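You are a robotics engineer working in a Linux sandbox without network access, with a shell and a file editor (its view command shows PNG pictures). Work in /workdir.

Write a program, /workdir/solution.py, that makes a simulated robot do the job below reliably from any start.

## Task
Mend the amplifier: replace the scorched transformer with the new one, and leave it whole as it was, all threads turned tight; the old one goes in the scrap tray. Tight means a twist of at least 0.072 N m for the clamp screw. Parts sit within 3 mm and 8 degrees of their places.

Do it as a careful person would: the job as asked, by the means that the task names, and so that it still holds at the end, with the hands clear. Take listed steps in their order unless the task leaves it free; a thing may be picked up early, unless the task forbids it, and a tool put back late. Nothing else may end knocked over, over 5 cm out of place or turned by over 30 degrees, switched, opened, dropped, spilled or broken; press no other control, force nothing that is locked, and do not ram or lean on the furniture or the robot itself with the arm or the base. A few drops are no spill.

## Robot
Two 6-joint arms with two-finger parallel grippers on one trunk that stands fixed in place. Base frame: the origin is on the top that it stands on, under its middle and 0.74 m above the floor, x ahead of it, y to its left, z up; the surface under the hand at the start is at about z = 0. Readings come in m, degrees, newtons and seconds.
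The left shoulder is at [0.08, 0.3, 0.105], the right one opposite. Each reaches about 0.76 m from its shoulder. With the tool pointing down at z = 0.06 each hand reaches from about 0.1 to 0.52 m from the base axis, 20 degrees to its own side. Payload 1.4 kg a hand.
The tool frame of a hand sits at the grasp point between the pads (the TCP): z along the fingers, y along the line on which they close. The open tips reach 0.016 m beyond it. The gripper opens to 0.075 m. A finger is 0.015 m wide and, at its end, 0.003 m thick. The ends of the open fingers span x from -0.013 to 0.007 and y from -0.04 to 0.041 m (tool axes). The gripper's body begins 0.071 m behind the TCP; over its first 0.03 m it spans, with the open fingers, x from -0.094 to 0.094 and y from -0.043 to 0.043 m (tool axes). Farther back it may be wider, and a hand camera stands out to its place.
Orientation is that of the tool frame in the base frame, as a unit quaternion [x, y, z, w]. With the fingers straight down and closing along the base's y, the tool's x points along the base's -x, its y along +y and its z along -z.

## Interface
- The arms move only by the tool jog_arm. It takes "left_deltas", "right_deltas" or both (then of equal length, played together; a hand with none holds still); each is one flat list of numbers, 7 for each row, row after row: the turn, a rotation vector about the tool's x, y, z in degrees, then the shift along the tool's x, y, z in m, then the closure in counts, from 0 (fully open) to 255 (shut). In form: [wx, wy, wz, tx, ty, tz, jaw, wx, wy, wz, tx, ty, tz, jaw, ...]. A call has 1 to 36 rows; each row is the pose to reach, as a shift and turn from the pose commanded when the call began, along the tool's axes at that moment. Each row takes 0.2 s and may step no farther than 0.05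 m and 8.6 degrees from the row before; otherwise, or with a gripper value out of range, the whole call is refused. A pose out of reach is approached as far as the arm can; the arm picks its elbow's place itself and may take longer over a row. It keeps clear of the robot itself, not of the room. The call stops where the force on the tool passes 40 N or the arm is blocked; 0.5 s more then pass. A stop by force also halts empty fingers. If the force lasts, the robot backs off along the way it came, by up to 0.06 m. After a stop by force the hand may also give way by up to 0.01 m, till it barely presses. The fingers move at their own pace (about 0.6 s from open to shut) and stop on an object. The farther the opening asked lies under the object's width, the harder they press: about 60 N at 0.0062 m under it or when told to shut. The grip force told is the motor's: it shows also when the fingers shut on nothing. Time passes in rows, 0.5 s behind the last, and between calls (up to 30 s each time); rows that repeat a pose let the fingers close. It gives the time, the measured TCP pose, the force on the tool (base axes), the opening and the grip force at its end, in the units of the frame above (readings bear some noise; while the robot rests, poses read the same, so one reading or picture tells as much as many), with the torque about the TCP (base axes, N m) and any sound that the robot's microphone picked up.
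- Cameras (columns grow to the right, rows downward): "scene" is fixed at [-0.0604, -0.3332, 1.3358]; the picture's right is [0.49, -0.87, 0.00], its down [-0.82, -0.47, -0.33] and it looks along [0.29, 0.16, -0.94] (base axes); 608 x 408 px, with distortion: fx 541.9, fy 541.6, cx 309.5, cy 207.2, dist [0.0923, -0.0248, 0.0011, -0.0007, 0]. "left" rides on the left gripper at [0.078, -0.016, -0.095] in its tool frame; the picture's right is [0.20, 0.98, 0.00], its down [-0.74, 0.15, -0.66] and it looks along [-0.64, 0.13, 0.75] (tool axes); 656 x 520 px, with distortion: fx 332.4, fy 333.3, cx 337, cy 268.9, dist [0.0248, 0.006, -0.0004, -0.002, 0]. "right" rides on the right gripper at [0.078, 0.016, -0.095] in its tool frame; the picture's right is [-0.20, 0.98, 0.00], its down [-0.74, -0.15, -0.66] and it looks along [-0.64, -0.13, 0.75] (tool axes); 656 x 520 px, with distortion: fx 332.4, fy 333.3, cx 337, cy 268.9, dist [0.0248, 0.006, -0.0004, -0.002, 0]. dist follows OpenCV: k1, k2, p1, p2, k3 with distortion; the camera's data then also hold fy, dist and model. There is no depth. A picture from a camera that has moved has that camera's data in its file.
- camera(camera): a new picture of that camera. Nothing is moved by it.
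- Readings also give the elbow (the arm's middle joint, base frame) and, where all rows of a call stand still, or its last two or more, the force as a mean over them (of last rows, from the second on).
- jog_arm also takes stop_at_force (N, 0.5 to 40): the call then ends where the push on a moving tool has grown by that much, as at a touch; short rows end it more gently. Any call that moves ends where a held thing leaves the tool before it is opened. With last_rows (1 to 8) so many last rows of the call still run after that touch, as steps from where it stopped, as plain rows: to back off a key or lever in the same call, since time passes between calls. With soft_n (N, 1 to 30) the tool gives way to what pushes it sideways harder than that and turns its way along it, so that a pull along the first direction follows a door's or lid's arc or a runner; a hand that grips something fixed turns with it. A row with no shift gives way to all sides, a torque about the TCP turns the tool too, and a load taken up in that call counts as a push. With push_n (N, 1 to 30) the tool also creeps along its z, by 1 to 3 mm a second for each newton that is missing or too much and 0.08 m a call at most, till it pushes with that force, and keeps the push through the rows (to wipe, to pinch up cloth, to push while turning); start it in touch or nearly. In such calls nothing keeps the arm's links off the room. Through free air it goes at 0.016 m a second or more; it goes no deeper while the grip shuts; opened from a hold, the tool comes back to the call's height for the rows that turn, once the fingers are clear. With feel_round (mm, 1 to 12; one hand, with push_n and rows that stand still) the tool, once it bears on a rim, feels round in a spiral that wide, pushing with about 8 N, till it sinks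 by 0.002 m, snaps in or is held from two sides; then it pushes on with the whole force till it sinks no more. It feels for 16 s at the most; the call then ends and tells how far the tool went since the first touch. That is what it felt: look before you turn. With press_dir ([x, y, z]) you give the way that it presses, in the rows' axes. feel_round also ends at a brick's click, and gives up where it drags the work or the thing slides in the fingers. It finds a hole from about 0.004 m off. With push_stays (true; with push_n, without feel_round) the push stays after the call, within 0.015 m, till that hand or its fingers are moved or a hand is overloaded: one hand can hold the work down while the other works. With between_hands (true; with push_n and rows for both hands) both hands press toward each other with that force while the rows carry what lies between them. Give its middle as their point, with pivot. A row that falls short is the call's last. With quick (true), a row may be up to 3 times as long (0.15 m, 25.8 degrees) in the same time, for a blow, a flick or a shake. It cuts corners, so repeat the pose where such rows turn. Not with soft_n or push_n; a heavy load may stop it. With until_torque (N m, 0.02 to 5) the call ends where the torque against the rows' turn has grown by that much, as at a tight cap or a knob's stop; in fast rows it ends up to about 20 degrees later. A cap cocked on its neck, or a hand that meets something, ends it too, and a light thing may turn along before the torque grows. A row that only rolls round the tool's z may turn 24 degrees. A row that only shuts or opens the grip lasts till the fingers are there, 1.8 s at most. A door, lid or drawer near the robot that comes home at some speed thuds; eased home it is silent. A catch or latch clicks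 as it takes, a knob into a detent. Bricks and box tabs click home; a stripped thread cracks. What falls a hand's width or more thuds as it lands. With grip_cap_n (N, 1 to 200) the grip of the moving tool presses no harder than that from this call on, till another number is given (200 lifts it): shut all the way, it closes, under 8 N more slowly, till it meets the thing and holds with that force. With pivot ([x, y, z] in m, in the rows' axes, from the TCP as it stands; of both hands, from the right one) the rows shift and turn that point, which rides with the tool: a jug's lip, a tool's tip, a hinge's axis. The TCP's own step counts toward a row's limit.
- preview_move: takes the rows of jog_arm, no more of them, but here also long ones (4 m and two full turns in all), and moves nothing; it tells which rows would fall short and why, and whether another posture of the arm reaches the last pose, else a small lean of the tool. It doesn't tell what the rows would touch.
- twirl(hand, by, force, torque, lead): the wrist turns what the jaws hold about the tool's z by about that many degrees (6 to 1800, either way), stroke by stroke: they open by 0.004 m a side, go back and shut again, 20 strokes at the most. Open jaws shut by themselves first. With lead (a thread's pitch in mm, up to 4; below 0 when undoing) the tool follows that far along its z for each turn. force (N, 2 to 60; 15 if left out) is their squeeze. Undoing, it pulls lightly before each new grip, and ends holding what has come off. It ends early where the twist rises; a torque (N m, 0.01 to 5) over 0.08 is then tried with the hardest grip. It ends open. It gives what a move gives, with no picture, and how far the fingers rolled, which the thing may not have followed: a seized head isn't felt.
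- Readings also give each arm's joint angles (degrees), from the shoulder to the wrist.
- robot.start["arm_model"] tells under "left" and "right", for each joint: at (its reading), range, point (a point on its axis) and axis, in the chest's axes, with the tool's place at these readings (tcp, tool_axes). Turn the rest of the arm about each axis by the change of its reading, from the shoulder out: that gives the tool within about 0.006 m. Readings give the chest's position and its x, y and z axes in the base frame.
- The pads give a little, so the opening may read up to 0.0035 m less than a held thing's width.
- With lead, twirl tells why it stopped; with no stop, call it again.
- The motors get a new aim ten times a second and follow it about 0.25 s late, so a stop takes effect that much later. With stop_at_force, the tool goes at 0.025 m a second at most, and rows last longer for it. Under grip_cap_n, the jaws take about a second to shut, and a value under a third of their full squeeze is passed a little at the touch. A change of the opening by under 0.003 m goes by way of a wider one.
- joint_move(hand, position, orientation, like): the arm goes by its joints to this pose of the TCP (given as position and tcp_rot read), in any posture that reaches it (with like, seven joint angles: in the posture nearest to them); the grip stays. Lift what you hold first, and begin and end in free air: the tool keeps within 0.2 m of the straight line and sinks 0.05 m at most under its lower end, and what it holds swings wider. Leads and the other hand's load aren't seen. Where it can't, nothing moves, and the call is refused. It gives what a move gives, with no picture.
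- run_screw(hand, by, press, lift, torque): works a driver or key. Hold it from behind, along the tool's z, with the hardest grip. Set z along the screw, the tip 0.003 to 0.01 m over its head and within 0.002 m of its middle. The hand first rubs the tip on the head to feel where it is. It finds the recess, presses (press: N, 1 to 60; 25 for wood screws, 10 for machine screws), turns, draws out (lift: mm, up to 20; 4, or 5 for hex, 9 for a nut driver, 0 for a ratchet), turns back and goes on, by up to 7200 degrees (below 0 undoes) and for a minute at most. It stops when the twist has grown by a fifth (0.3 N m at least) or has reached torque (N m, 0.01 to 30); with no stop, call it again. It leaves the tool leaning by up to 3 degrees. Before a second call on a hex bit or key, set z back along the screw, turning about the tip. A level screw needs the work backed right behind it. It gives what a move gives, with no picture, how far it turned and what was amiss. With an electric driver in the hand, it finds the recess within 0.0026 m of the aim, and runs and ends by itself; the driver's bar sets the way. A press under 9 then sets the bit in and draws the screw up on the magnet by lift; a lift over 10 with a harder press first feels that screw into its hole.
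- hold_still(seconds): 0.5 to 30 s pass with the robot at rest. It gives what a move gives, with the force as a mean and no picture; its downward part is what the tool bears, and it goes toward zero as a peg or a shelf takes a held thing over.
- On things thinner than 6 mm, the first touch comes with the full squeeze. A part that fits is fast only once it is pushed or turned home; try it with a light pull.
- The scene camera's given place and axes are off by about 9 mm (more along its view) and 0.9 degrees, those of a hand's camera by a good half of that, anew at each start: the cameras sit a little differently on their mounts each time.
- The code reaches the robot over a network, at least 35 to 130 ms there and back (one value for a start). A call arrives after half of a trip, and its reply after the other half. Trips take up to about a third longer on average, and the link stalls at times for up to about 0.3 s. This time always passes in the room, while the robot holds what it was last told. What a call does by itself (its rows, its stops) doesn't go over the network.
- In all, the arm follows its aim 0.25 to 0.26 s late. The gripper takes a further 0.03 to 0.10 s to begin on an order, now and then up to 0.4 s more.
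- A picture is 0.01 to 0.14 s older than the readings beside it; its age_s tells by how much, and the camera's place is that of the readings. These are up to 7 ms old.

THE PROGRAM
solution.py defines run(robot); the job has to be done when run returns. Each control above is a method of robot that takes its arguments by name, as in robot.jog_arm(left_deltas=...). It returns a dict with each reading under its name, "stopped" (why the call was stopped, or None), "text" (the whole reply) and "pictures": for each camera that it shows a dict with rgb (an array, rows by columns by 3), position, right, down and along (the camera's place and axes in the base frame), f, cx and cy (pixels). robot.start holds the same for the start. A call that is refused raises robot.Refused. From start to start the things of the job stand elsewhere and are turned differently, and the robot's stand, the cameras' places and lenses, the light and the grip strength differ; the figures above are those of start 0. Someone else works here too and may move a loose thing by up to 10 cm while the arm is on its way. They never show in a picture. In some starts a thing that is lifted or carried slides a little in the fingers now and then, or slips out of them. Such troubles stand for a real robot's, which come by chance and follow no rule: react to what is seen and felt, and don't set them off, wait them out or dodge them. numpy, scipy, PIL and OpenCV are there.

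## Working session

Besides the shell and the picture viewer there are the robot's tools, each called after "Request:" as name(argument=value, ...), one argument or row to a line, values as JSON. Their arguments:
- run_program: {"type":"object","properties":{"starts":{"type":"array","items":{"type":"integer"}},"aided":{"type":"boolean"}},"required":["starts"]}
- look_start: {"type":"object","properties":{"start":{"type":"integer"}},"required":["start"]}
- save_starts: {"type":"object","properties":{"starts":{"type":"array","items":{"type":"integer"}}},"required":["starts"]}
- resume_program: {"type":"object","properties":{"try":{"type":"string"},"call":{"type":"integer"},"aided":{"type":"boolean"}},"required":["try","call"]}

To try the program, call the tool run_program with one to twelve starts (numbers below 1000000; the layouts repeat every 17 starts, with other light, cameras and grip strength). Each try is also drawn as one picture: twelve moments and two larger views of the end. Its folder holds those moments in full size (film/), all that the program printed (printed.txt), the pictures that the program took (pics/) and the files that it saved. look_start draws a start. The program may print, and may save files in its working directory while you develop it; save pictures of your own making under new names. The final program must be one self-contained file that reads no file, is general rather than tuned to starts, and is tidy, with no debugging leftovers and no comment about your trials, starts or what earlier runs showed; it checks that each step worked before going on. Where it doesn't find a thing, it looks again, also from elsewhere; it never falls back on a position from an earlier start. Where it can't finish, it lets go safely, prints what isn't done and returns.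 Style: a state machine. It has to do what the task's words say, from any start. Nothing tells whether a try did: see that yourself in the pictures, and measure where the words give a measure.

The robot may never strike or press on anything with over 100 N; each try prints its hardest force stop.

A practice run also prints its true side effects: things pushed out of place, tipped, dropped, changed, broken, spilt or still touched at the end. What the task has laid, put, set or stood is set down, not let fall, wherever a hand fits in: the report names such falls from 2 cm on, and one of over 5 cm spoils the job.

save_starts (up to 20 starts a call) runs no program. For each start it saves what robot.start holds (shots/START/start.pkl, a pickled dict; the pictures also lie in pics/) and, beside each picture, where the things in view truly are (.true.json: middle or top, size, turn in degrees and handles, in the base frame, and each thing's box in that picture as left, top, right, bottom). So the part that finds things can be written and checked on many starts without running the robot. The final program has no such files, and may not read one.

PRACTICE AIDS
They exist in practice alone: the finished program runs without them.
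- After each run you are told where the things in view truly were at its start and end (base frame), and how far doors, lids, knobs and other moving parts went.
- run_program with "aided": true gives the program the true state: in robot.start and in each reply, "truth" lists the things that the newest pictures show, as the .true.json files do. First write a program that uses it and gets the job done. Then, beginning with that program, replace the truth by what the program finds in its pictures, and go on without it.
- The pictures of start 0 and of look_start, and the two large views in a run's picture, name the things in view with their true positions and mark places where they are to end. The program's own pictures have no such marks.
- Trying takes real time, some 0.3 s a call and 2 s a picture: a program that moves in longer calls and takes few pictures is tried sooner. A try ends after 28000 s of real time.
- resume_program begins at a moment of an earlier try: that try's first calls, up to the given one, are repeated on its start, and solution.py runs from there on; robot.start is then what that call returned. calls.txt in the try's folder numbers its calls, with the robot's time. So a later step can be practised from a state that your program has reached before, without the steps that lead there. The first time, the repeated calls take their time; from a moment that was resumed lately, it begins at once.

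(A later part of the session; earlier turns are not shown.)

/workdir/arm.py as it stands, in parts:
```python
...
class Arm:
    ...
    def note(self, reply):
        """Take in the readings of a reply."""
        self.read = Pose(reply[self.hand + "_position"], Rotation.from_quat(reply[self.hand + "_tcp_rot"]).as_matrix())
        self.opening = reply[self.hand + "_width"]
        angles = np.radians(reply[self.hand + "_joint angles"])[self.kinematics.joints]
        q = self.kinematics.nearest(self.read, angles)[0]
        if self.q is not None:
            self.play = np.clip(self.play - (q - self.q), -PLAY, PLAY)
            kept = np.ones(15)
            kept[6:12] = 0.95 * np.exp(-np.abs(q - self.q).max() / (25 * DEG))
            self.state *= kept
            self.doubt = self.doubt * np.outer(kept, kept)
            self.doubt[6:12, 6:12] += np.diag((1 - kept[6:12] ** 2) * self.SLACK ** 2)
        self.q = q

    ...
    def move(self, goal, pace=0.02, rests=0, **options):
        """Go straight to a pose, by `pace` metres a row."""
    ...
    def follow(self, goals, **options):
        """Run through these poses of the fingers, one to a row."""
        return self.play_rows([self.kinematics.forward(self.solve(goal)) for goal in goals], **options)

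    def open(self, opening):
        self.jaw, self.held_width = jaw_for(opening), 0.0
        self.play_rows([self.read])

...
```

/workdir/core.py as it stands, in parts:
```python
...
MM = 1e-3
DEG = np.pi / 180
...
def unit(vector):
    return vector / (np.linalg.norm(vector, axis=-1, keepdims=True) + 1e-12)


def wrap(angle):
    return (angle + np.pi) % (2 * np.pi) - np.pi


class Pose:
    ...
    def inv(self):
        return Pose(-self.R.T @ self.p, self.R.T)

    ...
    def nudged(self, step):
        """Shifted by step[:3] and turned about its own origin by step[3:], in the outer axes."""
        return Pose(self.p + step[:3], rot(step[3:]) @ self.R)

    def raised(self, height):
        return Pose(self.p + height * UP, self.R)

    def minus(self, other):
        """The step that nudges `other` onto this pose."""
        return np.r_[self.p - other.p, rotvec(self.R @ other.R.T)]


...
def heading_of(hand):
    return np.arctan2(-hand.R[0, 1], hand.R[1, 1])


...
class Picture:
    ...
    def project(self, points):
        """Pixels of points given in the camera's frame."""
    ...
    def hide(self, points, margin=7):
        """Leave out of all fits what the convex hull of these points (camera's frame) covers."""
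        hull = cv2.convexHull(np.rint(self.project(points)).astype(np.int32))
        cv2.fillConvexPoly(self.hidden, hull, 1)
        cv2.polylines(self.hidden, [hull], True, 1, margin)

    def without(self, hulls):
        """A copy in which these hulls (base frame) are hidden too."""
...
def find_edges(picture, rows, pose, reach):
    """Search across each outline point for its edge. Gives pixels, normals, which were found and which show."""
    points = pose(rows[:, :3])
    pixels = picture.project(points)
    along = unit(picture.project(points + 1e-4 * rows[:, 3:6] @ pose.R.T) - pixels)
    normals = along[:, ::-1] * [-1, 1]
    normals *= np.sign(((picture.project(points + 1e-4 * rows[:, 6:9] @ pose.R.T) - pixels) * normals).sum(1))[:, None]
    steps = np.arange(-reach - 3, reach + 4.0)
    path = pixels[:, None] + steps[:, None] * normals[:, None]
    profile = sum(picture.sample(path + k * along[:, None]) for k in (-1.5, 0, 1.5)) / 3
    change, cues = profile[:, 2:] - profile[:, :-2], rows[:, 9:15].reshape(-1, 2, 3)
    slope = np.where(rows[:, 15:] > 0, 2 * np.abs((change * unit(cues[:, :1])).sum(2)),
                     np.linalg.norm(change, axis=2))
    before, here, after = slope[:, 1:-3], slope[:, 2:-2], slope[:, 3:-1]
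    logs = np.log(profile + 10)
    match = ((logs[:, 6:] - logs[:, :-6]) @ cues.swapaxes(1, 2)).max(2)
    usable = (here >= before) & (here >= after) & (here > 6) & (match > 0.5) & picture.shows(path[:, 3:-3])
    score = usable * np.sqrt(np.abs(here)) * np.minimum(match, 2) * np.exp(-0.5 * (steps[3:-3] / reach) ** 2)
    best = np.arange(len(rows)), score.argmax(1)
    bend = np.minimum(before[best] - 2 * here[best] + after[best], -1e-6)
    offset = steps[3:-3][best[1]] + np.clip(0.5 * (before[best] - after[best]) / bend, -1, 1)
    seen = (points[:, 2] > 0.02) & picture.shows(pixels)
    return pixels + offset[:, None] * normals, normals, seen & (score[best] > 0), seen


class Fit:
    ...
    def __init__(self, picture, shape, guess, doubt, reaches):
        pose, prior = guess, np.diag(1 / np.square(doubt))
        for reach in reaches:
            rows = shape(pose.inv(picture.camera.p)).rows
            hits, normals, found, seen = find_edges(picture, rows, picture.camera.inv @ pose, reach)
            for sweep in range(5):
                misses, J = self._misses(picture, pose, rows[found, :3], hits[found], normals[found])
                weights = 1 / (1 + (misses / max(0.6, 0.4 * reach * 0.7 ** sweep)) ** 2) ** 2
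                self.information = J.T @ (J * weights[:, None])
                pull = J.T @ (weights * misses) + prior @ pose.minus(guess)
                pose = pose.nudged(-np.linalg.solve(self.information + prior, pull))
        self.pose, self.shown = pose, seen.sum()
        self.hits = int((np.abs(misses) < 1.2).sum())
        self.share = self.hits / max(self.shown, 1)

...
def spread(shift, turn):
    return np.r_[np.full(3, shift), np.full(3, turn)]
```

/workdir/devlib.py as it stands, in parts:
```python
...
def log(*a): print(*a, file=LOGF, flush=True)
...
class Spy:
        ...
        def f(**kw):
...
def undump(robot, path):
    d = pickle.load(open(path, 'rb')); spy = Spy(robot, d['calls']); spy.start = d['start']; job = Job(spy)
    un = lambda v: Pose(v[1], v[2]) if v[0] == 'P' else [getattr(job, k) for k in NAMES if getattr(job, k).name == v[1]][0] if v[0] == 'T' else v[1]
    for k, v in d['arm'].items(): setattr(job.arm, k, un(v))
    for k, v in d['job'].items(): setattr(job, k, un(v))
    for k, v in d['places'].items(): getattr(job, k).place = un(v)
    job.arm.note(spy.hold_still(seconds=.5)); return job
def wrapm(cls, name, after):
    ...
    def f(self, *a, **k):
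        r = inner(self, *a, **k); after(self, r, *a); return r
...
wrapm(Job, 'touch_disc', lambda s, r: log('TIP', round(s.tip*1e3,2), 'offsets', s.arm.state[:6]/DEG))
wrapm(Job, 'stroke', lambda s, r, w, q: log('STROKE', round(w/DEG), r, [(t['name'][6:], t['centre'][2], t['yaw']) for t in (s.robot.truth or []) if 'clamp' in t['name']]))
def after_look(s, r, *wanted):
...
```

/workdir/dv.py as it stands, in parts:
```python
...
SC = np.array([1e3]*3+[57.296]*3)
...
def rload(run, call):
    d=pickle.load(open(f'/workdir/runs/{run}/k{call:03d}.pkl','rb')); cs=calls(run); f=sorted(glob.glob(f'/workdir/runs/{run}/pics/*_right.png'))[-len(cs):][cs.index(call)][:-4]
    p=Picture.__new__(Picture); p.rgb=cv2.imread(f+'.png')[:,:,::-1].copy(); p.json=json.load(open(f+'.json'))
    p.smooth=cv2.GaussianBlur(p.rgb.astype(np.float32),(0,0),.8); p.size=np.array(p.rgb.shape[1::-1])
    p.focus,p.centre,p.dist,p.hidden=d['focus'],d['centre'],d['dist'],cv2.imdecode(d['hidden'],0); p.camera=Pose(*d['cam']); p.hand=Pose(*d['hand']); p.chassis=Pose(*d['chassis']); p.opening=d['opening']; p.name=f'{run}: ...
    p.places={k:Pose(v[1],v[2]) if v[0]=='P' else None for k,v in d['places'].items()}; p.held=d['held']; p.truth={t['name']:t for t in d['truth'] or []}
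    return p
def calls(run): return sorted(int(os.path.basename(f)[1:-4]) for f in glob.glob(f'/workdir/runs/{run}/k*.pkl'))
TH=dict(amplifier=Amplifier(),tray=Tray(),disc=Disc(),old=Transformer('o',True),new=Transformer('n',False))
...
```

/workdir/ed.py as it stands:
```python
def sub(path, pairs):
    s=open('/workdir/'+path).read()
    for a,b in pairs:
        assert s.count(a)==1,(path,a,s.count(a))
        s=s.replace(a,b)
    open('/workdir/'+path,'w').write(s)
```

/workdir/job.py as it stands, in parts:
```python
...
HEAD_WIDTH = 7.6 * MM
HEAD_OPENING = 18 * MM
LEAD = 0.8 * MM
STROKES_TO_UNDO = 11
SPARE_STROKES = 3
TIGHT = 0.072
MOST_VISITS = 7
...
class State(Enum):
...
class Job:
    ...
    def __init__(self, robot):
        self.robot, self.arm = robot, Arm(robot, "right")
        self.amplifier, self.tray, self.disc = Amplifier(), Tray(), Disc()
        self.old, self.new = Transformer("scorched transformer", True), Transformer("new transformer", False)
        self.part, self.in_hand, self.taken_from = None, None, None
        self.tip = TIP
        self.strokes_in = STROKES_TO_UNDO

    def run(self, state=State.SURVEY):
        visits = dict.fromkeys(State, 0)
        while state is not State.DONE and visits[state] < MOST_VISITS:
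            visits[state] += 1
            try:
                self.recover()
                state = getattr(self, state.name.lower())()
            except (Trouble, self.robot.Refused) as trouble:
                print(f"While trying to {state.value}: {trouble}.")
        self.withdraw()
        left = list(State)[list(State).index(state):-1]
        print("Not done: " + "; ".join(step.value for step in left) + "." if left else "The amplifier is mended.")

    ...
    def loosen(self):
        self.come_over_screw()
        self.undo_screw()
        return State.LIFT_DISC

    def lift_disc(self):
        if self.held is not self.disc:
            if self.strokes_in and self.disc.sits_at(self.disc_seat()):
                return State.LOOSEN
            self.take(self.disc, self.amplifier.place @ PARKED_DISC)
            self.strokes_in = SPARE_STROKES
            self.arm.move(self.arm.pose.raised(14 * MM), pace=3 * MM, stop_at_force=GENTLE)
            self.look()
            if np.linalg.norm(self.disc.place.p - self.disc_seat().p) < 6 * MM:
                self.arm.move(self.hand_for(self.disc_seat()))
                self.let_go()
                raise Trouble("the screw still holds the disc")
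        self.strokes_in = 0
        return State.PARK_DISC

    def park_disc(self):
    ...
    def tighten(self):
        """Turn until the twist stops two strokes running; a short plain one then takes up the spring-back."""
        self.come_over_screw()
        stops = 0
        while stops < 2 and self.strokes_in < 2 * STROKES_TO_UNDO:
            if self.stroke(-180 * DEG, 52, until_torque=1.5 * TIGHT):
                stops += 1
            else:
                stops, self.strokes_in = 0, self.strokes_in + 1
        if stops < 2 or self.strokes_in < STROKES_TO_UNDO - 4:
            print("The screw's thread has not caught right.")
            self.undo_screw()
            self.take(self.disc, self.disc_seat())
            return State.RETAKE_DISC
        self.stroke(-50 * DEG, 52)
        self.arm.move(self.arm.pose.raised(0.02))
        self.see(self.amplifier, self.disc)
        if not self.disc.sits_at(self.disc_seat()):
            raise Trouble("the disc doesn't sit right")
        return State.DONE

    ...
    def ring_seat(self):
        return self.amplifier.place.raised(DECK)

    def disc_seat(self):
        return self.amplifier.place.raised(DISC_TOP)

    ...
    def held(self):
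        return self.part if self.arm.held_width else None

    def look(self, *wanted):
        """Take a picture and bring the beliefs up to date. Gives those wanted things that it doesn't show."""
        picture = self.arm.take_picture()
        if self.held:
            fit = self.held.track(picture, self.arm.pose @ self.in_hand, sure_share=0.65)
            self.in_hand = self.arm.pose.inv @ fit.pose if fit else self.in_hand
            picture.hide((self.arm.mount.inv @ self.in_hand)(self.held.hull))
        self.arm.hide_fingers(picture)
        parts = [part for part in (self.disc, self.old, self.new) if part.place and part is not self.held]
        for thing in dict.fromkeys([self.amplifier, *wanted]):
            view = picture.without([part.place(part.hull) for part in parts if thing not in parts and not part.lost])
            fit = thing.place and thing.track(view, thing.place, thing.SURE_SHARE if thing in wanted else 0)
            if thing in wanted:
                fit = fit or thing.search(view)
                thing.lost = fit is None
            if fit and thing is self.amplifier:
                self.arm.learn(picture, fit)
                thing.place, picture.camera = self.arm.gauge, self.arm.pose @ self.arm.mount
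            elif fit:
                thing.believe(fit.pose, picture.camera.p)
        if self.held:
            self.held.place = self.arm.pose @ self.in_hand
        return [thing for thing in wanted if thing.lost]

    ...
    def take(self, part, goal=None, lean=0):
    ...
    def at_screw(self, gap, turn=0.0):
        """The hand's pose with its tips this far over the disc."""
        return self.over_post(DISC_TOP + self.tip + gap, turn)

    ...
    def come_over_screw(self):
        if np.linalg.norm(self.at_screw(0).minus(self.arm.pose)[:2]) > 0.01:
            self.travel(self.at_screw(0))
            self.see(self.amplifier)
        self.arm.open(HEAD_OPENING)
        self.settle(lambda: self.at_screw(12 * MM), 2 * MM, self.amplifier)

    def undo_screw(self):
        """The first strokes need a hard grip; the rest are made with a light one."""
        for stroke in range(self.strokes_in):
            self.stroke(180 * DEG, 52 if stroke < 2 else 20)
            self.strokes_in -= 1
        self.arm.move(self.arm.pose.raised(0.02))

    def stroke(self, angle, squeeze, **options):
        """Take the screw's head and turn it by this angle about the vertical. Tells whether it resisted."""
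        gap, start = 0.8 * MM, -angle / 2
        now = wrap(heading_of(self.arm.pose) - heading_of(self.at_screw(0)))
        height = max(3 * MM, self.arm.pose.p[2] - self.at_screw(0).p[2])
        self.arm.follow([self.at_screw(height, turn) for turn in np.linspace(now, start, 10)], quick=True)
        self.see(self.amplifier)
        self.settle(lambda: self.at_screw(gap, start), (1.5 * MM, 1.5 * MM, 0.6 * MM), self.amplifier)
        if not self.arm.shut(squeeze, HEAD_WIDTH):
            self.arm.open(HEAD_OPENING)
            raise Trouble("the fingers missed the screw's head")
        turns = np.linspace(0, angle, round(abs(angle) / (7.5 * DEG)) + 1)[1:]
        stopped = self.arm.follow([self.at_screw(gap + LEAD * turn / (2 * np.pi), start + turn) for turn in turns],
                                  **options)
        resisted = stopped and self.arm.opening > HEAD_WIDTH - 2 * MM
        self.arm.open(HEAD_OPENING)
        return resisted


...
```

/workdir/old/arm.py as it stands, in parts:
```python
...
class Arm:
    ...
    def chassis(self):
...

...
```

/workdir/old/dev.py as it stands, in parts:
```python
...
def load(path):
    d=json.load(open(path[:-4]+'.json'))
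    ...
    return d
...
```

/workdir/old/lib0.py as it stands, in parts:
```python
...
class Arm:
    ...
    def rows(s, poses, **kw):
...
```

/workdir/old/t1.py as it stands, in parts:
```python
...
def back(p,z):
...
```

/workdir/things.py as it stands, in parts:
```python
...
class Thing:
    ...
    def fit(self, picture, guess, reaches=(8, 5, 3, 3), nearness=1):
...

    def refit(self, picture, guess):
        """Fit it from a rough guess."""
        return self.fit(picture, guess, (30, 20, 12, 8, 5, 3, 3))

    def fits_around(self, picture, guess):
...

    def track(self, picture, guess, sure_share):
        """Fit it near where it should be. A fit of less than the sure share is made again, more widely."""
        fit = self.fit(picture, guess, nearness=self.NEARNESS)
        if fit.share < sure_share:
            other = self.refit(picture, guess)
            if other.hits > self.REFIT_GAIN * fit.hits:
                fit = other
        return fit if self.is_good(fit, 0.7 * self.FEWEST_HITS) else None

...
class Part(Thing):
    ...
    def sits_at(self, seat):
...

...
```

```bash
cd /workdir && python - <<'E'
from dv import *
A=TH['amplifier']
rng=np.random.default_rng(0)
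for c in (219,223,268):
    p=rload('031_start25',c); v=p.without([p.places[k](TH[k].hull) for k in ('disc','new')])
    out=[]
    for k in range(25):
        g=p.chassis.nudged(rng.normal(size=6)*spread(.001,.4*DEG)); f=A.fit(v,g,(5,3,3,3),.15); out.append((f.hits,f.shown,f.pose))
    out.sort(key=lambda o:-o[0])
    for o in out[:2]+out[8:9]+out[16:17]: print(c,o[0],o[1],o[2].minus(p.chassis)*SC)
    for pose in (p.chassis,out[0][2]):
        rel=p.camera.inv@pose; rows=A.outline(rel.inv.p).rows
        hit,n,ok,seen=find_edges(v,rows,rel,5); uv=p.project(rel(rows[:,:3])); m=np.where(ok,((hit-uv)*n).sum(1),np.nan)
        key=np.r_[0,np.cumsum((np.abs(np.diff(rows[:,3:6],axis=0)).sum(1)>.8)|(np.linalg.norm(np.diff(rows[:,:3],axis=0),axis=1)>.012))]
        for k in np.unique(key[seen]):
            s=(key==k)&seen; print('   ',(rows[s][0,:3]*1e3).round(0),' '.join(f'{x:.1f}' for x in m[s]))
        print()
E
```

```text
219 105 109 [1.   0.31 2.02 0.35 0.08 0.06]
219 104 109 [ 0.98  0.28  2.03  0.34 -0.06  0.03]
219 83 109 [ 0.09  0.18 -0.11  0.01  0.57  0.01]
219 81 109 [-0.35  0.19  0.3   0.61 -0.77  0.12]
    [-94. -31.  22.] 2.6 2.7 2.8 2.7 2.7 2.8 2.8 nan 3.1 3.1 3.1 3.0 3.1 3.1 3.0 3.2
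    [-67. -77.  22.] 0.4 0.3 0.3 0.2 0.3 0.3 0.2 0.3 0.3 0.2 0.3 0.2 -0.0 0.2 0.0 -0.0 0.2 -0.1 0.0 0.1 0.1 -0.0 0.0 -0.2 -0.2 -0.1 -0.1 -0.2 -0.4 -0.5 -0.2 -0.3 -0.4 -0.3
    [-88.  92.  62.] nan nan nan nan nan 0.3 0.0 0.1 nan nan nan nan 0.3 0.0 0.4 0.1 0.2 0.1 0.2 -0.1 0.0 -0.1 -0.2 -0.1 -0.1 -0.1 -0.0 -0.2 -0.2 -0.1 -0.4 -0.4 -0.6 -0.5
    [-94.  89.  30.] -1.8 -1.8 -1.6 -1.7 -1.5 -1.2 -1.5 -1.4
    [ 70. -59.  23.] -0.9 nan
    [52. -9. 34.] -0.1 -0.1 -0.0 -0.0 -0.1 -0.1 -0.2 -0.2 -0.1 -0.1 -0.1 -0.0
    [ 46. -12.  34.] nan -2.1 -1.9
    [49. 10. 34.] 2.1

    [-94. -35.  22.] 0.0 -0.1 0.0 0.0 -0.0 0.0 0.0 0.2 0.2 0.1 0.1 0.0 0.1 0.0 0.1 0.1
    [-67. -77.  22.] -0.1 -0.1 -0.2 -0.1 -0.3 -0.1 -0.1 -0.1 -0.1 -0.1 -0.0 -0.1 -0.2 -0.0 -0.1 -0.2 0.1 -0.2 -0.0 0.0 0.1 0.0 -0.0 -0.1 -0.0 0.1 0.1 0.0 0.0 -0.1 0.3 0.1 0.1 0.3
    [-88.  92.  62.] 0.6 0.5 nan nan nan -5.2 0.5 0.6 0.4 0.0 0.2 0.1 -0.2 -0.3 -0.1 -0.1 -0.2 0.3 0.0 0.1 -0.0 0.1 -0.1 -0.1 0.1 0.0 0.1 -0.1 -0.0 -0.0 -0.1 -0.1 -0.3 -0.0
    [-94.  89.  30.] -0.3 -0.1 -0.1 0.0 0.4 0.3 0.3 0.3
    [ 70. -59.  23.] -0.1 -0.1
    [52. -9. 34.] -0.1 0.1 0.1 0.0 0.0 -0.0 -0.1 -0.0 -0.0 -0.0 0.1 0.2
    [ 48. -12.  34.] 0.1 0.5
    [49. 10. 34.] -1.0

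223 102 107 [ 0.94 -0.34  1.47 -0.33 -0.14  0.23]
223 101 107 [ 0.96 -0.3   1.46 -0.31 -0.03  0.23]
223 86 109 [ 0.11 -0.38 -0.64 -0.67  0.79  0.24]
223 79 111 [-0.07  0.03  0.07  0.35 -0.14 -0.16]
    [-94. -35.  22.] 0.5 0.5 0.4 0.3 0.5 0.5 0.4 0.9 0.9 0.7 0.8 0.9 0.9 0.9 1.0 0.8
    [-63. -77.  22.] 0.0 -0.0 0.0 0.1 -0.0 0.2 -0.1 0.0 -0.0 0.1 0.0 0.2 -0.1 0.1 -0.1 -0.0 0.0 0.1 -0.1 -0.0 -0.1 -0.1 0.1 0.0 -0.0 -0.1 0.0 -0.1 -0.1 -0.0 -0.1 0.1 0.2
    [-88.  92.  62.] 2.8 nan nan nan nan -2.6 -2.7 3.4 3.4 3.6 3.2 3.7 -2.1 3.9 -1.9 -2.0 -1.8 -2.0 -1.9 -1.8 -1.9 -1.9 -1.5 -1.4 -1.3 -1.3 -1.1 -1.2 -1.0 -1.0 -0.8 -0.8 -0.9 -0.8
    [-94.  89.  30.] -0.9 -0.7 -0.5 -0.9 -0.6 -0.3 nan -0.4
    [ 70. -59.  23.] -3.0 nan nan
    [52. -9. 34.] 0.6 0.7 0.7 0.7 0.6 0.5 0.5 0.4 0.6 0.6 0.5 0.5
    [ 48. -12.  34.] -2.8 -1.9
    [49. 10. 34.] 2.3

    [-94. -35.  22.] 0.1 0.1 0.0 -0.0 0.1 0.1 0.0 0.1 0.1 -0.2 -0.1 -0.0 -0.0 0.0 -0.0 -0.1
    [-63. -77.  22.] -0.0 -0.1 0.0 0.1 -0.1 0.2 -0.1 -0.0 -0.1 0.1 0.0 0.2 -0.1 0.1 -0.1 -0.1 0.0 0.1 -0.1 -0.0 -0.1 -0.1 0.1 0.0 -0.1 -0.1 0.1 -0.1 -0.0 0.2 -0.0 0.0 0.3
    [-88.  92.  62.] 0.6 0.5 nan nan nan nan -5.4 0.5 0.4 0.3 -0.0 0.1 -0.4 0.2 -0.1 -0.1 -0.1 -0.1 -0.2 0.0 -0.0 0.1 0.1 0.0 0.1 0.0 0.1 0.1 -0.1 -0.1 0.0 -0.0 -0.2
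    [-94.  89.  30.] -0.1 0.0 0.0 -0.1 0.1 0.3 -0.0 0.2
    [ 70. -59.  23.] -0.2 -0.0
    [52. -9. 34.] -0.0 0.0 -0.0 0.0 -0.0 -0.1 -0.1 -0.0 0.0 0.0 0.0 0.0
    [ 48. -12.  34.] -0.4 0.1
    [49. 10. 34.] -0.6

268 109 114 [ 0.89  0.16  1.97  0.26 -0.26  0.07]
268 109 114 [ 0.89  0.18  1.97  0.26 -0.2   0.09]
268 94 117 [ 0.04  0.07 -0.16 -0.12  0.42  0.05]
268 89 117 [ 0.04  0.17 -0.15 -0.06  0.62  0.06]
    [-94. -35.  22.] 2.2 2.5 2.4 2.3 2.2 2.3 2.3 nan 2.9 3.1 3.1 2.9 3.0 2.9 2.9 3.1
    [-63. -77.  22.] 0.3 0.4 0.5 0.4 0.2 0.2 0.3 0.3 0.3 0.2 0.2 0.4 0.3 0.1 0.1 -0.0 -0.1 0.1 0.1 0.0 0.0 -0.0 0.1 -0.2 -0.2 -0.2 0.0 -0.1 -0.3 -0.1 -0.1 -0.1 -0.1 -0.3
    [-88.  92.  62.] nan nan nan nan nan nan -0.4 -0.6 -0.2 5.4 -0.2 -0.4 -0.3 -0.2 -0.3 -0.3 -0.2 -0.2 -0.3 -0.3 -0.3 -0.4 -0.4 -0.3 -0.1 -0.2 -0.3 -0.3 -0.4 -0.4 -0.4 -0.5 -0.4 -0.7
    [-94.  89.  30.] -1.1 -1.2 -1.1 -1.0 -1.0 -0.9 -0.8 -0.8
    [ 70. -59.  26.] -1.0 -1.1 -1.0 -1.0 -0.9 -1.0 -0.9 -1.0 nan
    [ 73. -63.  26.] 0.0
    [52. -9. 34.] -0.1 -0.2 -0.2 -0.2 -0.3 -0.2 -0.2 -0.1 -0.1 -0.2 -0.3 -0.3
    [ 46. -12.  34.] nan -2.1 -1.5
    [49. 10. 34.] 1.8

    [-94. -35.  22.] 0.2 0.3 0.3 0.1 0.0 0.1 0.0 0.1 0.0 0.2 0.1 -0.2 -0.2 -0.0 -0.0 -0.0
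    [-63. -77.  22.] -0.0 0.0 0.0 0.2 -0.1 -0.2 0.0 -0.1 -0.0 -0.0 -0.0 0.1 0.1 -0.1 -0.0 -0.2 -0.2 -0.0 0.1 -0.0 -0.0 -0.0 0.1 -0.2 -0.1 -0.1 0.1 0.0 -0.2 0.1 0.1 0.2 0.1 -0.1
    [-88.  92.  62.] 0.7 0.8 nan nan nan nan -5.5 0.7 0.3 0.3 -0.1 -0.0 -0.7 0.0 -0.2 -0.2 -0.1 -0.1 -0.1 -0.1 0.1 0.2 -0.1 -0.2 0.1 0.0 0.0 0.0 0.0 -0.1 0.0 -0.0 -0.2
    [-94.  89.  30.] -0.2 -0.1 -0.1 -0.0 0.1 0.2 0.1 0.1
    [ 70. -59.  26.] -0.1 -0.2 -0.1 -0.1 -0.1 -0.2 -0.0 -0.1
    [52. -9. 34.] -0.0 -0.1 -0.1 -0.1 -0.1 -0.0 -0.1 0.0 0.0 -0.1 -0.1 -0.1
    [ 48. -12.  34.] -0.6 -0.0
    [49. 10. 34.] -0.6
```

```bash
cd /workdir && nproc && cat > t6.py <<'E'
import sys
from dv import *
from multiprocessing import Pool
cv2.setNumThreads(1)
A=TH['amplifier']
def view(run,c):
    p=rload(run,c); return p,p.without([p.places[k](TH[k].hull) for k in ('disc','new','old') if p.places[k] is not None and not (p.held and p.held[:3]=={'disc':'cla','new':'new','old':'sco'}[k])])
def one(a):
    run,c=a; p,v=view(run,c); rng=np.random.default_rng(c)
    if np.linalg.norm((p.hand.p-p.chassis.p)[:2])>.03: return None
    out=[]
    for k in range(6):
        g=p.chassis.nudged(rng.normal(size=6)*spread(.0012,.4*DEG)); f=A.track(v,g,.85)
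        out.append((f.hits,f.shown,*(f.pose([0,0,.06])-p.chassis([0,0,.06]))*1e3) if f else (0,1,9,9,9))
    return run,c,np.array(out)
if __name__=='__main__':
    runs=sorted(os.path.basename(d) for d in glob.glob('runs/031_*')+glob.glob('runs/024_*'))
    jobs=[(r,c) for r in runs for c in calls(r)[4::4]]+[('031_start25',c) for c in (219,223,268,279)]
    with Pool(4) as P: res=[r for r in P.map(one,jobs,8) if r]
    bad=[];sh=[]
    for run,c,o in res:
        b=o[o[:,0].argmax()]; d=np.linalg.norm(o[:,2:]-b[2:],axis=1); sh.append(b[0]/b[1])
        if (d>.6).any(): bad.append((run,c,int((d>.6).sum()),d.max().round(1),int(b[0]),int(b[1]),int(o[d.argmax(),0])))
    print(len(res),'pictures; bad fits',sum(b[2] for b in bad),'in',len(bad),'share',np.percentile(sh,[1,10,50]).round(3))
    print(sorted(bad,key=lambda b:-b[2])[:14])
E
time python t6.py
```

```text
2
542 pictures; bad fits 256 in 141 share [0.77 0.84 0.91]
[('024_start35', 140, 5, np.float64(2.5), 82, 90, 79), ('031_start25', 255, 5, np.float64(2.2), 100, 107, 84), ('031_start25', 266, 5, np.float64(2.1), 110, 115, 93), ('031_start25', 285, 5, np.float64(2.8), 100, 108, 82), ('031_start25', 223, 5, np.float64(2.1), 100, 107, 86), ('031_start25', 279, 5, np.float64(1.6), 86, 111, 79), ('024_start25', 99, 4, np.float64(2.4), 104, 114, 96), ('031_start25', 164, 4, np.float64(2.7), 98, 103, 89), ('031_start25', 172, 4, np.float64(1.7), 66, 70, 59), ('031_start25', 205, 4, np.float64(3.3), 107, 111, 82), ('031_start25', 244, 4, np.float64(2.1), 104, 110, 82), ('031_start40', 54, 4, np.float64(1.4), 136, 140, 128), ('031_start41', 141, 4, np.float64(1.1), 77, 79, 73), ('024_start22', 140, 3, np.float64(1.3), 84, 86, 78)]
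real	0m45.002s
user	1m26.708s
sys	0m1.437s
```

```bash
cd /workdir && python - <<'E'
from ed import sub
sub('core.py', [
('''    change, cues = profile[:, 2:] - profile[:, :-2], rows[:, 9:15].reshape(-1, 2, 3)
    slope = np.where(rows[:, 15:] > 0, 2 * np.abs((change * unit(cues[:, :1])).sum(2)),
                     np.linalg.norm(change, axis=2))
    before, here, after = slope[:, 1:-3], slope[:, 2:-2], slope[:, 3:-1]
    logs = np.log(profile + 10)
    match = ((logs[:, 6:] - logs[:, :-6]) @ cues.swapaxes(1, 2)).max(2)
''','''    change, cues = profile[:, 2:] - profile[:, :-2], rows[:, 9:15].reshape(-1, 2, 3)
    slope = np.where(rows[:, 15:] > 0, 2 * (change * unit(cues[:, :1])).sum(2), np.linalg.norm(change, axis=2))
    logs = np.log(profile + 10)
    matches = (logs[:, 6:] - logs[:, :-6]) @ cues.swapaxes(1, 2)
    match, sense = matches.max(2), np.where(rows[:, 15:] > 0, np.sign(matches[..., 0]), 1)
    before, here, after = sense * slope[:, 1:-3], sense * slope[:, 2:-2], sense * slope[:, 3:-1]
''')])
E
python t6.py
sed -i 's/^FROM_YELLOW = .*/FROM_YELLOW = edge_cue((0, -4, 4), (1.5, -1.5, 0), by_colour=True)/' shapes.py; python t6.py
```

```text
542 pictures; bad fits 78 in 49 share [0.77 0.85 0.92]
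[('031_start40', 54, 4, np.float64(1.4), 136, 140, 128), ('031_start41', 141, 4, np.float64(1.1), 77, 79, 73), ('024_start22', 140, 3, np.float64(1.2), 84, 86, 78), ('024_start25', 99, 3, np.float64(1.4), 105, 114, 103), ('031_start40', 107, 3, np.float64(1.1), 134, 139, 125), ('024_start23', 140, 2, np.float64(0.9), 116, 118, 112), ('024_start23', 179, 2, np.float64(4.4), 102, 106, 91), ('024_start25', 46, 2, np.float64(0.9), 111, 114, 108), ('024_start25', 172, 2, np.float64(1.0), 60, 64, 56), ('024_start29', 140, 2, np.float64(0.9), 93, 97, 89), ('024_start30', 29, 2, np.float64(0.8), 116, 120, 114), ('024_start30', 57, 2, np.float64(0.6), 123, 127, 121), ('024_start30', 188, 2, np.float64(1.1), 74, 88, 71), ('024_start35', 140, 2, np.float64(0.9), 76, 90, 71)]
542 pictures; bad fits 80 in 49 share [0.77 0.85 0.92]
[('024_start29', 140, 4, np.float64(1.5), 95, 98, 91), ('031_start40', 54, 4, np.float64(1.4), 136, 140, 128), ('031_start41', 141, 4, np.float64(1.1), 77, 79, 73), ('024_start22', 140, 3, np.float64(1.2), 84, 86, 78), ('024_start25', 99, 3, np.float64(1.4), 105, 114, 103), ('031_start40', 107, 3, np.float64(1.1), 134, 139, 125), ('024_start23', 140, 2, np.float64(0.9), 116, 118, 112), ('024_start23', 179, 2, np.float64(4.4), 102, 106, 91), ('024_start25', 46, 2, np.float64(0.9), 111, 114, 108), ('024_start25', 172, 2, np.float64(0.9), 64, 64, 61), ('024_start30', 29, 2, np.float64(0.8), 116, 120, 114), ('024_start30', 57, 2, np.float64(0.6), 123, 127, 121), ('024_start30', 188, 2, np.float64(1.1), 74, 88, 71), ('024_start35', 140, 2, np.float64(0.9), 76, 90, 71)]
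```

```bash
cd /workdir && sed -i 's/^FROM_YELLOW = .*/FROM_YELLOW = edge_cue((0, -4, 4), by_colour=True)/' shapes.py && cp core.py /tmp/core0.py && for v in "0.6, 0.6 * reach * 0.7 ** sweep" "0.6, 0.5 * reach * 0.85 ** sweep" "0.6, 0.1 * reach * reach * 0.8 ** sweep" "0.8, 0.8 * reach * 0.7 ** sweep"; do cp /tmp/core0.py core.py; python - "$v" <<'E'
import sys
from ed import sub
sub('core.py',[("max(0.6, 0.4 * reach * 0.7 ** sweep)","max(%s)"%sys.argv[1])])
E
echo $v; python t6.py | cut -c1-500; done; cp /tmp/core0.py core.py
```

```text
0.6, 0.6 arm.py bak core.py devlib.py dv.py ed.py exp.py job.py mk mont.py old pics runs s1.py s2.py s3.py s4.py s5.py s6.py s7.py sec shapes.py shots solution.py start0 t1.py t2.py t3.py t4.py t5.py t6.py things.py view reach arm.py bak core.py devlib.py dv.py ed.py exp.py job.py mk mont.py old pics runs s1.py s2.py s3.py s4.py s5.py s6.py s7.py sec shapes.py shots solution.py start0 t1.py t2.py t3.py t4.py t5.py t6.py things.py view 0.7 arm.py bak core.py devlib.py dv.py ed.py exp.py job.py mk mont.py old pics runs s1.py s2.py s3.py s4.py s5.py s6.py s7.py sec shapes.py shots solution.py start0 t1.py t2.py t3.py t4.py t5.py t6.py things.py view sweep
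542 pictures; bad fits 65 in 38 share [0.77 0.85 0.92]
[('031_start30', 107, 4, np.float64(0.9), 122, 124, 120), ('031_start40', 54, 4, np.float64(1.4), 136, 140, 129), ('024_start22', 140, 3, np.float64(1.0), 85, 86, 80), ('024_start25', 172, 3, np.float64(1.4), 61, 64, 56), ('024_start30', 57, 3, np.float64(0.8), 123, 126, 121), ('031_start40', 79, 3, np.float64(0.9), 132, 138, 126), ('031_start40', 107, 3, np.float64(1.0), 134, 139, 125), ('031_start41', 141, 3, np.float64(1.1), 77, 79, 73), ('024_start25', 46, 2, np.float64(0.9), 110, 114, 107),
0.6, 0.5 arm.py bak core.py devlib.py dv.py ed.py exp.py job.py mk mont.py old pics runs s1.py s2.py s3.py s4.py s5.py s6.py s7.py sec shapes.py shots solution.py start0 t1.py t2.py t3.py t4.py t5.py t6.py things.py view reach arm.py bak core.py devlib.py dv.py ed.py exp.py job.py mk mont.py old pics runs s1.py s2.py s3.py s4.py s5.py s6.py s7.py sec shapes.py shots solution.py start0 t1.py t2.py t3.py t4.py t5.py t6.py things.py view 0.85 arm.py bak core.py devlib.py dv.py ed.py exp.py job.py mk mont.py old pics runs s1.py s2.py s3.py s4.py s5.py s6.py s7.py sec shapes.py shots solution.py start0 t1.py t2.py t3.py t4.py t5.py t6.py things.py view sweep
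542 pictures; bad fits 42 in 25 share [0.77 0.85 0.91]
[('031_start42', 43, 5, np.float64(0.9), 127, 136, 124), ('031_start40', 54, 4, np.float64(1.2), 137, 140, 128), ('031_start40', 107, 3, np.float64(0.9), 135, 139, 125), ('031_start42', 99, 3, np.float64(0.9), 133, 147, 125), ('024_start22', 140, 2, np.float64(1.0), 85, 86, 81), ('024_start25', 99, 2, np.float64(1.3), 107, 112, 103), ('024_start25', 172, 2, np.float64(0.7), 60, 64, 59), ('024_start35', 140, 2, np.float64(1.0), 76, 89, 75), ('031_start40', 79, 2, np.float64(0.8), 133, 139, 126), 
0.6, 0.1 arm.py bak core.py devlib.py dv.py ed.py exp.py job.py mk mont.py old pics runs s1.py s2.py s3.py s4.py s5.py s6.py s7.py sec shapes.py shots solution.py start0 t1.py t2.py t3.py t4.py t5.py t6.py things.py view reach arm.py bak core.py devlib.py dv.py ed.py exp.py job.py mk mont.py old pics runs s1.py s2.py s3.py s4.py s5.py s6.py s7.py sec shapes.py shots solution.py start0 t1.py t2.py t3.py t4.py t5.py t6.py things.py view reach arm.py bak core.py devlib.py dv.py ed.py exp.py job.py mk mont.py old pics runs s1.py s2.py s3.py s4.py s5.py s6.py s7.py sec shapes.py shots solution.py start0 t1.py t2.py t3.py t4.py t5.py t6.py things.py view 0.8 arm.py bak core.py devlib.py dv.py ed.py exp.py job.py mk mont.py old pics runs s1.py s2.py s3.py s4.py s5.py s6.py s7.py sec shapes.py shots solution.py start0 t1.py t2.py t3.py t4.py t5.py t6.py things.py view sweep
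542 pictures; bad fits 75 in 41 share [0.77 0.85 0.92]
[('024_start25', 60, 4, np.float64(0.7), 104, 113, 99), ('031_start40', 54, 4, np.float64(1.4), 136, 140, 128), ('031_start41', 141, 4, np.float64(1.1), 77, 79, 73), ('024_start25', 99, 3, np.float64(1.1), 107, 113, 99), ('024_start25', 172, 3, np.float64(1.1), 63, 64, 60), ('024_start35', 140, 3, np.float64(1.6), 75, 88, 70), ('031_start40', 107, 3, np.float64(1.2), 131, 139, 125), ('024_start22', 140, 2, np.float64(1.4), 84, 86, 77), ('024_start23', 140, 2, np.float64(0.9), 116, 118, 112), ('0
0.8, 0.8 arm.py bak core.py devlib.py dv.py ed.py exp.py job.py mk mont.py old pics runs s1.py s2.py s3.py s4.py s5.py s6.py s7.py sec shapes.py shots solution.py start0 t1.py t2.py t3.py t4.py t5.py t6.py things.py view reach arm.py bak core.py devlib.py dv.py ed.py exp.py job.py mk mont.py old pics runs s1.py s2.py s3.py s4.py s5.py s6.py s7.py sec shapes.py shots solution.py start0 t1.py t2.py t3.py t4.py t5.py t6.py things.py view 0.7 arm.py bak core.py devlib.py dv.py ed.py exp.py job.py mk mont.py old pics runs s1.py s2.py s3.py s4.py s5.py s6.py s7.py sec shapes.py shots solution.py start0 t1.py t2.py t3.py t4.py t5.py t6.py things.py view sweep
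542 pictures; bad fits 39 in 27 share [0.77 0.85 0.91]
[('031_start40', 54, 4, np.float64(1.2), 137, 140, 129), ('031_start40', 107, 3, np.float64(1.7), 132, 140, 125), ('024_start22', 140, 2, np.float64(1.0), 85, 86, 83), ('024_start25', 60, 2, np.float64(0.6), 108, 113, 100), ('024_start25', 99, 2, np.float64(1.2), 107, 112, 102), ('024_start35', 140, 2, np.float64(1.0), 77, 90, 75), ('031_start40', 79, 2, np.float64(0.7), 133, 139, 126), ('031_start41', 141, 2, np.float64(1.1), 77, 79, 73), ('031_start42', 99, 2, np.float64(0.9), 133, 147, 126), 
```

```bash
cd /workdir && cat > t7.py <<'E'
import sys,re
from dv import *
from multiprocessing import Pool
cv2.setNumThreads(1)
exec(open('/workdir/arm.py').read())
KEY={'cla':'disc','new':'new','sco':'old'}
def one(a):
    run,c,k,held=a; p=rload(run,c); rng=np.random.default_rng(c); T=TH[k]
    if held:  # unhide the held part: rebuild the mask roughly
        m=np.zeros_like(p.hidden); keep=p.hidden.copy(); p.hidden=m; p.hide(p.camera.inv(p.places[k](T.hull)),9); p.hidden=keep*(1-m)
    out=[]
    for j in range(5):
        g=p.places[k].nudged(rng.normal(size=6)*spread(.0015,1*DEG)); f=T.track(p,g,.65 if held else T.SURE_SHARE)
        out.append((f.hits,f.shown,*(f.pose.p-p.places[k].p)*1e3,wrap(f.pose.yaw-p.places[k].yaw)/DEG*(k!='disc')) if f else (0,1,9,9,9,99))
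    return run,c,k,held,np.array(out)
if __name__=='__main__':
    jobs=[]
    for d in sorted(glob.glob('runs/031_*')):
        for l in open(d+'/log.txt'):
            m=re.match(r' L(\d+)',l)
            if m and 'TRUE' in l:
                for k in set(re.findall(r'(cla|new|sco) \d+/',l)): jobs.append((os.path.basename(d),int(m[1]),KEY[k],'HELD' in l))
    jobs=jobs[::2]
    with Pool(2) as P: res=P.map(one,jobs,8)
    for k in KEY.values():
        for held in (0,1):
            R=[r for r in res if r[2]==k and r[3]==held]; bad=0; sd=[]; sh=[]; worst=[]
            for run,c,_,_,o in R:
                b=o[o[:,0].argmax()]; d=np.linalg.norm(o[:,2:5]-b[2:5],axis=1); e=(d>1)|(np.abs(o[:,5]-b[5])>3); bad+=e.sum(); sd.append(np.linalg.norm(b[2:5])); sh.append(b[0]/b[1])
                if e.sum()>2: worst.append(f'{run[-2:]}:{c}')
            print(k,held,len(R),'bad',bad,'shift',np.percentile(sd,[50,90]),'share',np.percentile(sh,[5,50]),worst)
E
time python t7.py; python - <<'E'
from ed import sub
sub('core.py',[("max(0.6, 0.4 * reach * 0.7 ** sweep)","(0.5 * reach * 0.85 ** sweep)")])
E
python t7.py
```

```text
disc 0 63 bad 9 shift [0.87 2.13] share [0.83 0.98] ['41:192']
disc 1 63 bad 21 shift [0.12 0.48] share [0.64 0.91] ['25:120', '38:122']
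new 0 40 bad 1 shift [0.02 0.1 ] share [0.81 0.91] []
new 1 46 bad 15 shift [0.02 0.13] share [0.72 0.84] []
old 0 25 bad 1 shift [0.01 0.03] share [0.77 0.87] []
old 1 25 bad 13 shift [0.01 0.09] share [0.69 0.83] ['38:145']
disc 0 63 bad 1 shift [0.84 1.99] share [0.89 1.  ] []
disc 1 63 bad 24 shift [0.13 0.48] share [0.66 0.92] ['25:120', '38:122']
new 0 40 bad 1 shift [0.06 0.22] share [0.82 0.92] []
new 1 46 bad 19 shift [0.07 0.41] share [0.72 0.85] ['39:166']
old 0 25 bad 2 shift [0.05 0.12] share [0.77 0.88] []
old 1 25 bad 10 shift [0.08 0.2 ] share [0.68 0.81] []
real	0m35.477s
user	1m8.291s
sys	0m0.694s
```

```bash
cd /workdir && python - <<'E'
from ed import sub
sub('things.py', [
('''    def refit(self, picture, guess):
        """Fit it from a rough guess."""
        return self.fit(picture, guess, (30, 20, 12, 8, 5, 3, 3))
''','''    def widen(self, picture, guess):
        """Fit it from a rough guess."""
        return self.fit(picture, guess, (30, 20, 12, 8, 5, 3, 3))

    def refit(self, picture, guess):
        """Fit it from a rough guess that may be turned any way round."""
        return self.widen(picture, guess)
'''),
('''    def track(self, picture, guess, sure_share):
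        """Fit it near where it should be. A fit of less than the sure share is made again, more widely."""
        fit = self.fit(picture, guess, nearness=self.NEARNESS)
        if fit.share < sure_share:
            other = self.refit(picture, guess)
            if other.hits > self.REFIT_GAIN * fit.hits:
                fit = other
''','''    def track(self, picture, guess, second_try=None):
        """Fit it near where it should be. Unless that fit is a sure one, the second try may outdo it."""
        fit = self.fit(picture, guess, nearness=self.NEARNESS)
        if second_try and fit.share < self.SURE_SHARE:
            other = second_try(picture, guess)
            if other.hits > self.REFIT_GAIN * fit.hits:
                fit = other
'''),
])
sub('arm.py', [
('''        self.opening = reply[self.hand + "_width"]
''','''        self.opening, self.twist = reply[self.hand + "_width"], reply[self.hand + "_torque"][2]
''')])
sub('job.py', [
("self.held.track(picture, self.arm.pose @ self.in_hand, sure_share=0.65)", "self.held.track(picture, self.arm.pose @ self.in_hand, self.held.widen)"),
("thing.track(view, thing.place, thing.SURE_SHARE if thing in wanted else 0)", "thing.track(view, thing.place, thing.refit if thing in wanted else None)"),
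("""STROKES_TO_UNDO = 11
SPARE_STROKES = 3
""", """THREAD = 5 * 360 * DEG
"""),
("""        self.strokes_in = STROKES_TO_UNDO
""", """        self.screwed_in = THREAD
"""),
('''        self.come_over_screw()
        self.undo_screw()
        return State.LIFT_DISC
''','''        """The first strokes need a hard grip; the rest, and one to spare, are made with a light one."""
        self.come_over_screw()
        self.screwed_in = min(self.screwed_in, THREAD)
        for stroke in range(round(self.screwed_in / np.pi) + 1):
            self.stroke(180 * DEG, 52 if stroke < 2 else 20)
        self.screwed_in = 0
        self.arm.move(self.arm.pose.raised(0.02))
        return State.LIFT_DISC
'''),
("if self.strokes_in and self.disc", "if self.screwed_in and self.disc"),
("            self.strokes_in = SPARE_STROKES\n", "            self.screwed_in = 360 * DEG\n"),
("""        self.strokes_in = 0
        return State.PARK_DISC
""", """        self.screwed_in = 0
        return State.SEAT_DISC if self.new.sits_at(self.ring_seat()) else State.PARK_DISC
"""),
('''        """Turn until the twist stops two strokes running; a short plain one then takes up the spring-back."""
        self.come_over_screw()
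        stops = 0
        while stops < 2 and self.strokes_in < 2 * STROKES_TO_UNDO:
            if self.stroke(-180 * DEG, 52, until_torque=1.5 * TIGHT):
                stops += 1
            else:
                stops, self.strokes_in = 0, self.strokes_in + 1
        if stops < 2 or self.strokes_in < STROKES_TO_UNDO - 4:
            print("The screw's thread has not caught right.")
            self.undo_screw()
            self.take(self.disc, self.disc_seat())
            return State.RETAKE_DISC
        self.stroke(-50 * DEG, 52)
''','''        """Turn until the twist stops two strokes running and a short plain one then ends on the twist asked for."""
        self.come_over_screw()
        resisted = 0
        while resisted < 3 and self.screwed_in < 2 * THREAD:
            angle, options = (-180, {"until_torque": 1.5 * TIGHT}) if resisted < 2 else (-50, {})
            resisted = resisted + 1 if self.stroke(angle * DEG, 52, **options) else 0
        if not THREAD < self.screwed_in < 2 * THREAD:
            print("The screw's thread has not caught right.")
            return State.LOOSEN
'''),
('''    def undo_screw(self):
        """The first strokes need a hard grip; the rest are made with a light one."""
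        for stroke in range(self.strokes_in):
            self.stroke(180 * DEG, 52 if stroke < 2 else 20)
            self.strokes_in -= 1
        self.arm.move(self.arm.pose.raised(0.02))

''',''),
('''    def stroke(self, angle, squeeze, **options):
        """Take the screw's head and turn it by this angle about the vertical. Tells whether it resisted."""
        gap, start = 0.8 * MM, -angle / 2
        now = wrap(heading_of(self.arm.pose) - heading_of(self.at_screw(0)))
        height = max(3 * MM, self.arm.pose.p[2] - self.at_screw(0).p[2])
        self.arm.follow([self.at_screw(height, turn) for turn in np.linspace(now, start, 10)], quick=True)
''','''    def roll(self):
        """How far the hand is turned from its middle position over the screw."""
        return wrap(heading_of(self.arm.pose) - heading_of(self.at_screw(0)))

    def stroke(self, angle, squeeze, **options):
        """Take the screw's head and turn it by this angle about the vertical. Tells whether it resisted."""
        gap, start = 0.8 * MM, -angle / 2
        height = max(3 * MM, self.arm.pose.p[2] - self.at_screw(0).p[2])
        self.arm.follow([self.at_screw(height, turn) for turn in np.linspace(self.roll(), start, 10)], quick=True)
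'''),
('''        resisted = stopped and self.arm.opening > HEAD_WIDTH - 2 * MM
        self.arm.open(HEAD_OPENING)
        return resisted
''','''        self.screwed_in -= self.roll() - start
        resisted = (stopped if options else self.arm.twist > TIGHT) and self.arm.opening > HEAD_WIDTH - 2 * MM
        self.arm.open(HEAD_OPENING)
        return resisted
'''),
('''        visits = dict.fromkeys(State, 0)
''','''        visits = dict.fromkeys(State, 0)
'''),
])
sub('devlib.py', [("log('STROKE', round(w/DEG), r, ", "log('STROKE', round(w/DEG), r, round(s.screwed_in/DEG), "),
("    for k, v in d['job'].items(): setattr(job, k, un(v))\n", "    for k, v in d['job'].items(): setattr(job, k, un(v))\n    if hasattr(job, 'strokes_in'): job.screwed_in = min(job.strokes_in, 10) * np.pi\n")])
E
sed -i 's/f=A.track(v,g,.85)/f=A.track(v,g,A.refit)/' t6.py; sed -i 's/f=T.track(p,g,.65 if held else T.SURE_SHARE)/f=T.track(p,g,T.widen if held else T.refit)/' t7.py; python t7.py
for d in runs/031_* runs/024_*; do grep -h "new .*TRUE" $d/log.txt | head -1 | grep -o "TRUE.*" | tr '\n' ' '; grep -h "SEARCH new" $d/log.txt | head -1 | grep -o "SEARCH new [^|]*"|cut -c1-70 | tr '\n' ' '; echo $d; done; grep -l "has moved" runs/*/log.txt; ls runs/031_start42/job_*
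```

```text
disc 0 63 bad 1 shift [0.84 1.99] share [0.89 1.  ] []
disc 1 63 bad 23 shift [0.13 0.48] share [0.66 0.92] ['25:120', '38:122']
new 0 40 bad 1 shift [0.06 0.22] share [0.82 0.92] []
new 1 46 bad 12 shift [0.07 0.41] share [0.72 0.85] ['39:166']
old 0 25 bad 2 shift [0.05 0.12] share [0.77 0.88] []
old 1 25 bad 8 shift [0.07 0.2 ] share [0.68 0.81] ['38:145']
TRUE [ 466. -236.   15.] 0 68.0 SEARCH new 105/132 [ 456.5 -252.    -0.2    1.5   66.1] TRUE [ 466. -2 runs/031_start25
TRUE [ 264. -288.   15.] 0 146.0 SEARCH new 119/130 [ 277.1 -291.8   -0.4    1.   147.6] TRUE [ 264. -2 runs/031_start30
TRUE [ 372. -327.   24.] 0 41.0 SEARCH new - TRUE [ 372. -327.   24.] 0 41.0 runs/031_start32
TRUE [ 473. -357.   22.] 19 156.0 SEARCH new - TRUE [ 473. -357.   22.] 19 156.0 runs/031_start34
TRUE [ 383. -405.   24.] 0 23.0 SEARCH new 128/133 [ 375.7 -405.7    9.1    1.7   23.2] TRUE [ 383. -4 runs/031_start36
TRUE [ 370. -339.   20.] 13 38.0 SEARCH new - TRUE [ 370. -339.   20.] 13 38.0 runs/031_start37
TRUE [ 412. -305.   24.] 0 11.0 SEARCH new 77/81 [ 401.4 -299.     7.7    3.9   11.5] TRUE [ 412. -305 runs/031_start38
TRUE [ 394. -340.   24.] 0 91.0 SEARCH new - TRUE [ 394. -340.   24.] 0 91.0 runs/031_start39
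TRUE [ 331. -515.   24.] 0 -41.0 SEARCH new - TRUE [ 331. -515.   24.] 0 -41.0 runs/031_start40
TRUE [ 293. -393.   24.] 0 -172.0 SEARCH new 108/122 [ 314.5 -389.1    9.3    0.8 -171.5] TRUE [ 293. -3 runs/031_start41
TRUE [ 466. -236.   15.] 0 68.0 SEARCH new 102/132 [ 456.1 -251.6   -0.9    1.4   66.8] TRUE [ 466. -2 runs/031_start42
TRUE [ 216. -119.   15.] 0 8.0 SEARCH new 108/115 [ 205.4 -117.5    0.7    1.3    9.2] TRUE [ 216. -1 runs/031_start43
TRUE [ 394. -340.   24.] 0 91.0 SEARCH new - TRUE [ 394. -340.   24.] 0 91.0 runs/024_start22
TRUE [ 331. -515.   24.] 0 -41.0 SEARCH new - TRUE [ 331. -515.   24.] 0 -41.0 runs/024_start23
TRUE [ 293. -393.   24.] 0 -172.0 SEARCH new 109/122 [ 317.1 -387.6    9.5    0.9 -170.9] TRUE [ 293. -3 runs/024_start24
TRUE [ 466. -236.   15.] 0 68.0 SEARCH new 105/132 [ 456.8 -252.6   -0.1    1.6   66. ] TRUE [ 466. -2 runs/024_start25
TRUE [ 470. -356.   24.] 0 45.0 SEARCH new - TRUE [ 470. -356.   24.] 0 45.0 runs/024_start27
TRUE [ 381. -412.   24.] 0 41.0 SEARCH new 104/113 [ 367.2 -416.1    9.     1.    39.6] TRUE [ 381. -4 runs/024_start28
TRUE [ 366. -454.   24.] 0 -141.0 SEARCH new 120/125 [ 347.9 -456.7    9.6    1.3 -144.6] TRUE [ 366. -4 runs/024_start29
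TRUE [ 264. -288.   15.] 0 146.0 SEARCH new 118/130 [ 274.7 -294.9    1.4    1.   147.4] TRUE [ 264. -2 runs/024_start30
TRUE [ 372. -327.   24.] 0 41.0 SEARCH new - TRUE [ 372. -327.   24.] 0 41.0 runs/024_start32
TRUE [ 395. -398.   24.] 0 143.0 SEARCH new 99/125 [ 401.4 -411.2    6.9   12.3  140.9] TRUE [ 395. -39 runs/024_start33
TRUE [ 473. -357.   22.] 19 156.0 SEARCH new - TRUE [ 473. -357.   22.] 19 156.0 runs/024_start34
TRUE [ 366. -371.   24.] 0 -11.0 SEARCH new 107/116 [ 347.8 -376.2    8.8    1.8  -11.8] TRUE [ 366. -3 runs/024_start35
runs/016_start1/log.txt
runs/024_start34/log.txt
runs/031_start42/job_0.pkl
runs/031_start42/job_105.pkl
runs/031_start42/job_117.pkl
runs/031_start42/job_127.pkl
runs/031_start42/job_140.pkl
runs/031_start42/job_150.pkl
runs/031_start42/job_163.pkl
runs/031_start42/job_167.pkl
runs/031_start42/job_183.pkl
runs/031_start42/job_200.pkl
runs/031_start42/job_213.pkl
runs/031_start42/job_22.pkl
runs/031_start42/job_226.pkl
```

```bash
cd /workdir && python - <<'E'
from dv import *
for d in sorted(glob.glob('runs/03[1]_*')+glob.glob('runs/02[34]_*')):
    run=os.path.basename(d); last={}; ev=[]
    for c in calls(run):
        k=pickle.load(open(f'{d}/k{c:03d}.pkl','rb'))
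        for t in k['truth'] or []:
            n=t['name']; p=np.array(t['centre'])
            if n in last and np.linalg.norm(p-last[n][0])>.012 and not (k['held']==n or last[n][1]==n) and n!='clamp screw': ev.append((c,n,((p-last[n][0])*1e3).round()))
            last[n]=(p,k['held'])
    if ev: print(run,ev)
E
cat > exp.py <<'E'
def run(robot):
    import glob
    f = sorted(glob.glob('/workdir/runs/031_start42/job_*.pkl'), key=lambda f: int(f.split('_')[-1][:-4]))[-1]
    job = undump(robot, f)
    job.tighten()
    for k in range(8):
        log('ROUND', k); job.tighten()
E
sh mk; grep "==" runs/031_start42/log.txt | tail -2
```

```text
== SEAT_DISC call 213 19:50:21
== TIGHTEN call 226 19:50:52Traceback (most recent call last):
  File "<stdin>", line 7, in <module>
KeyError: 'centre'
```

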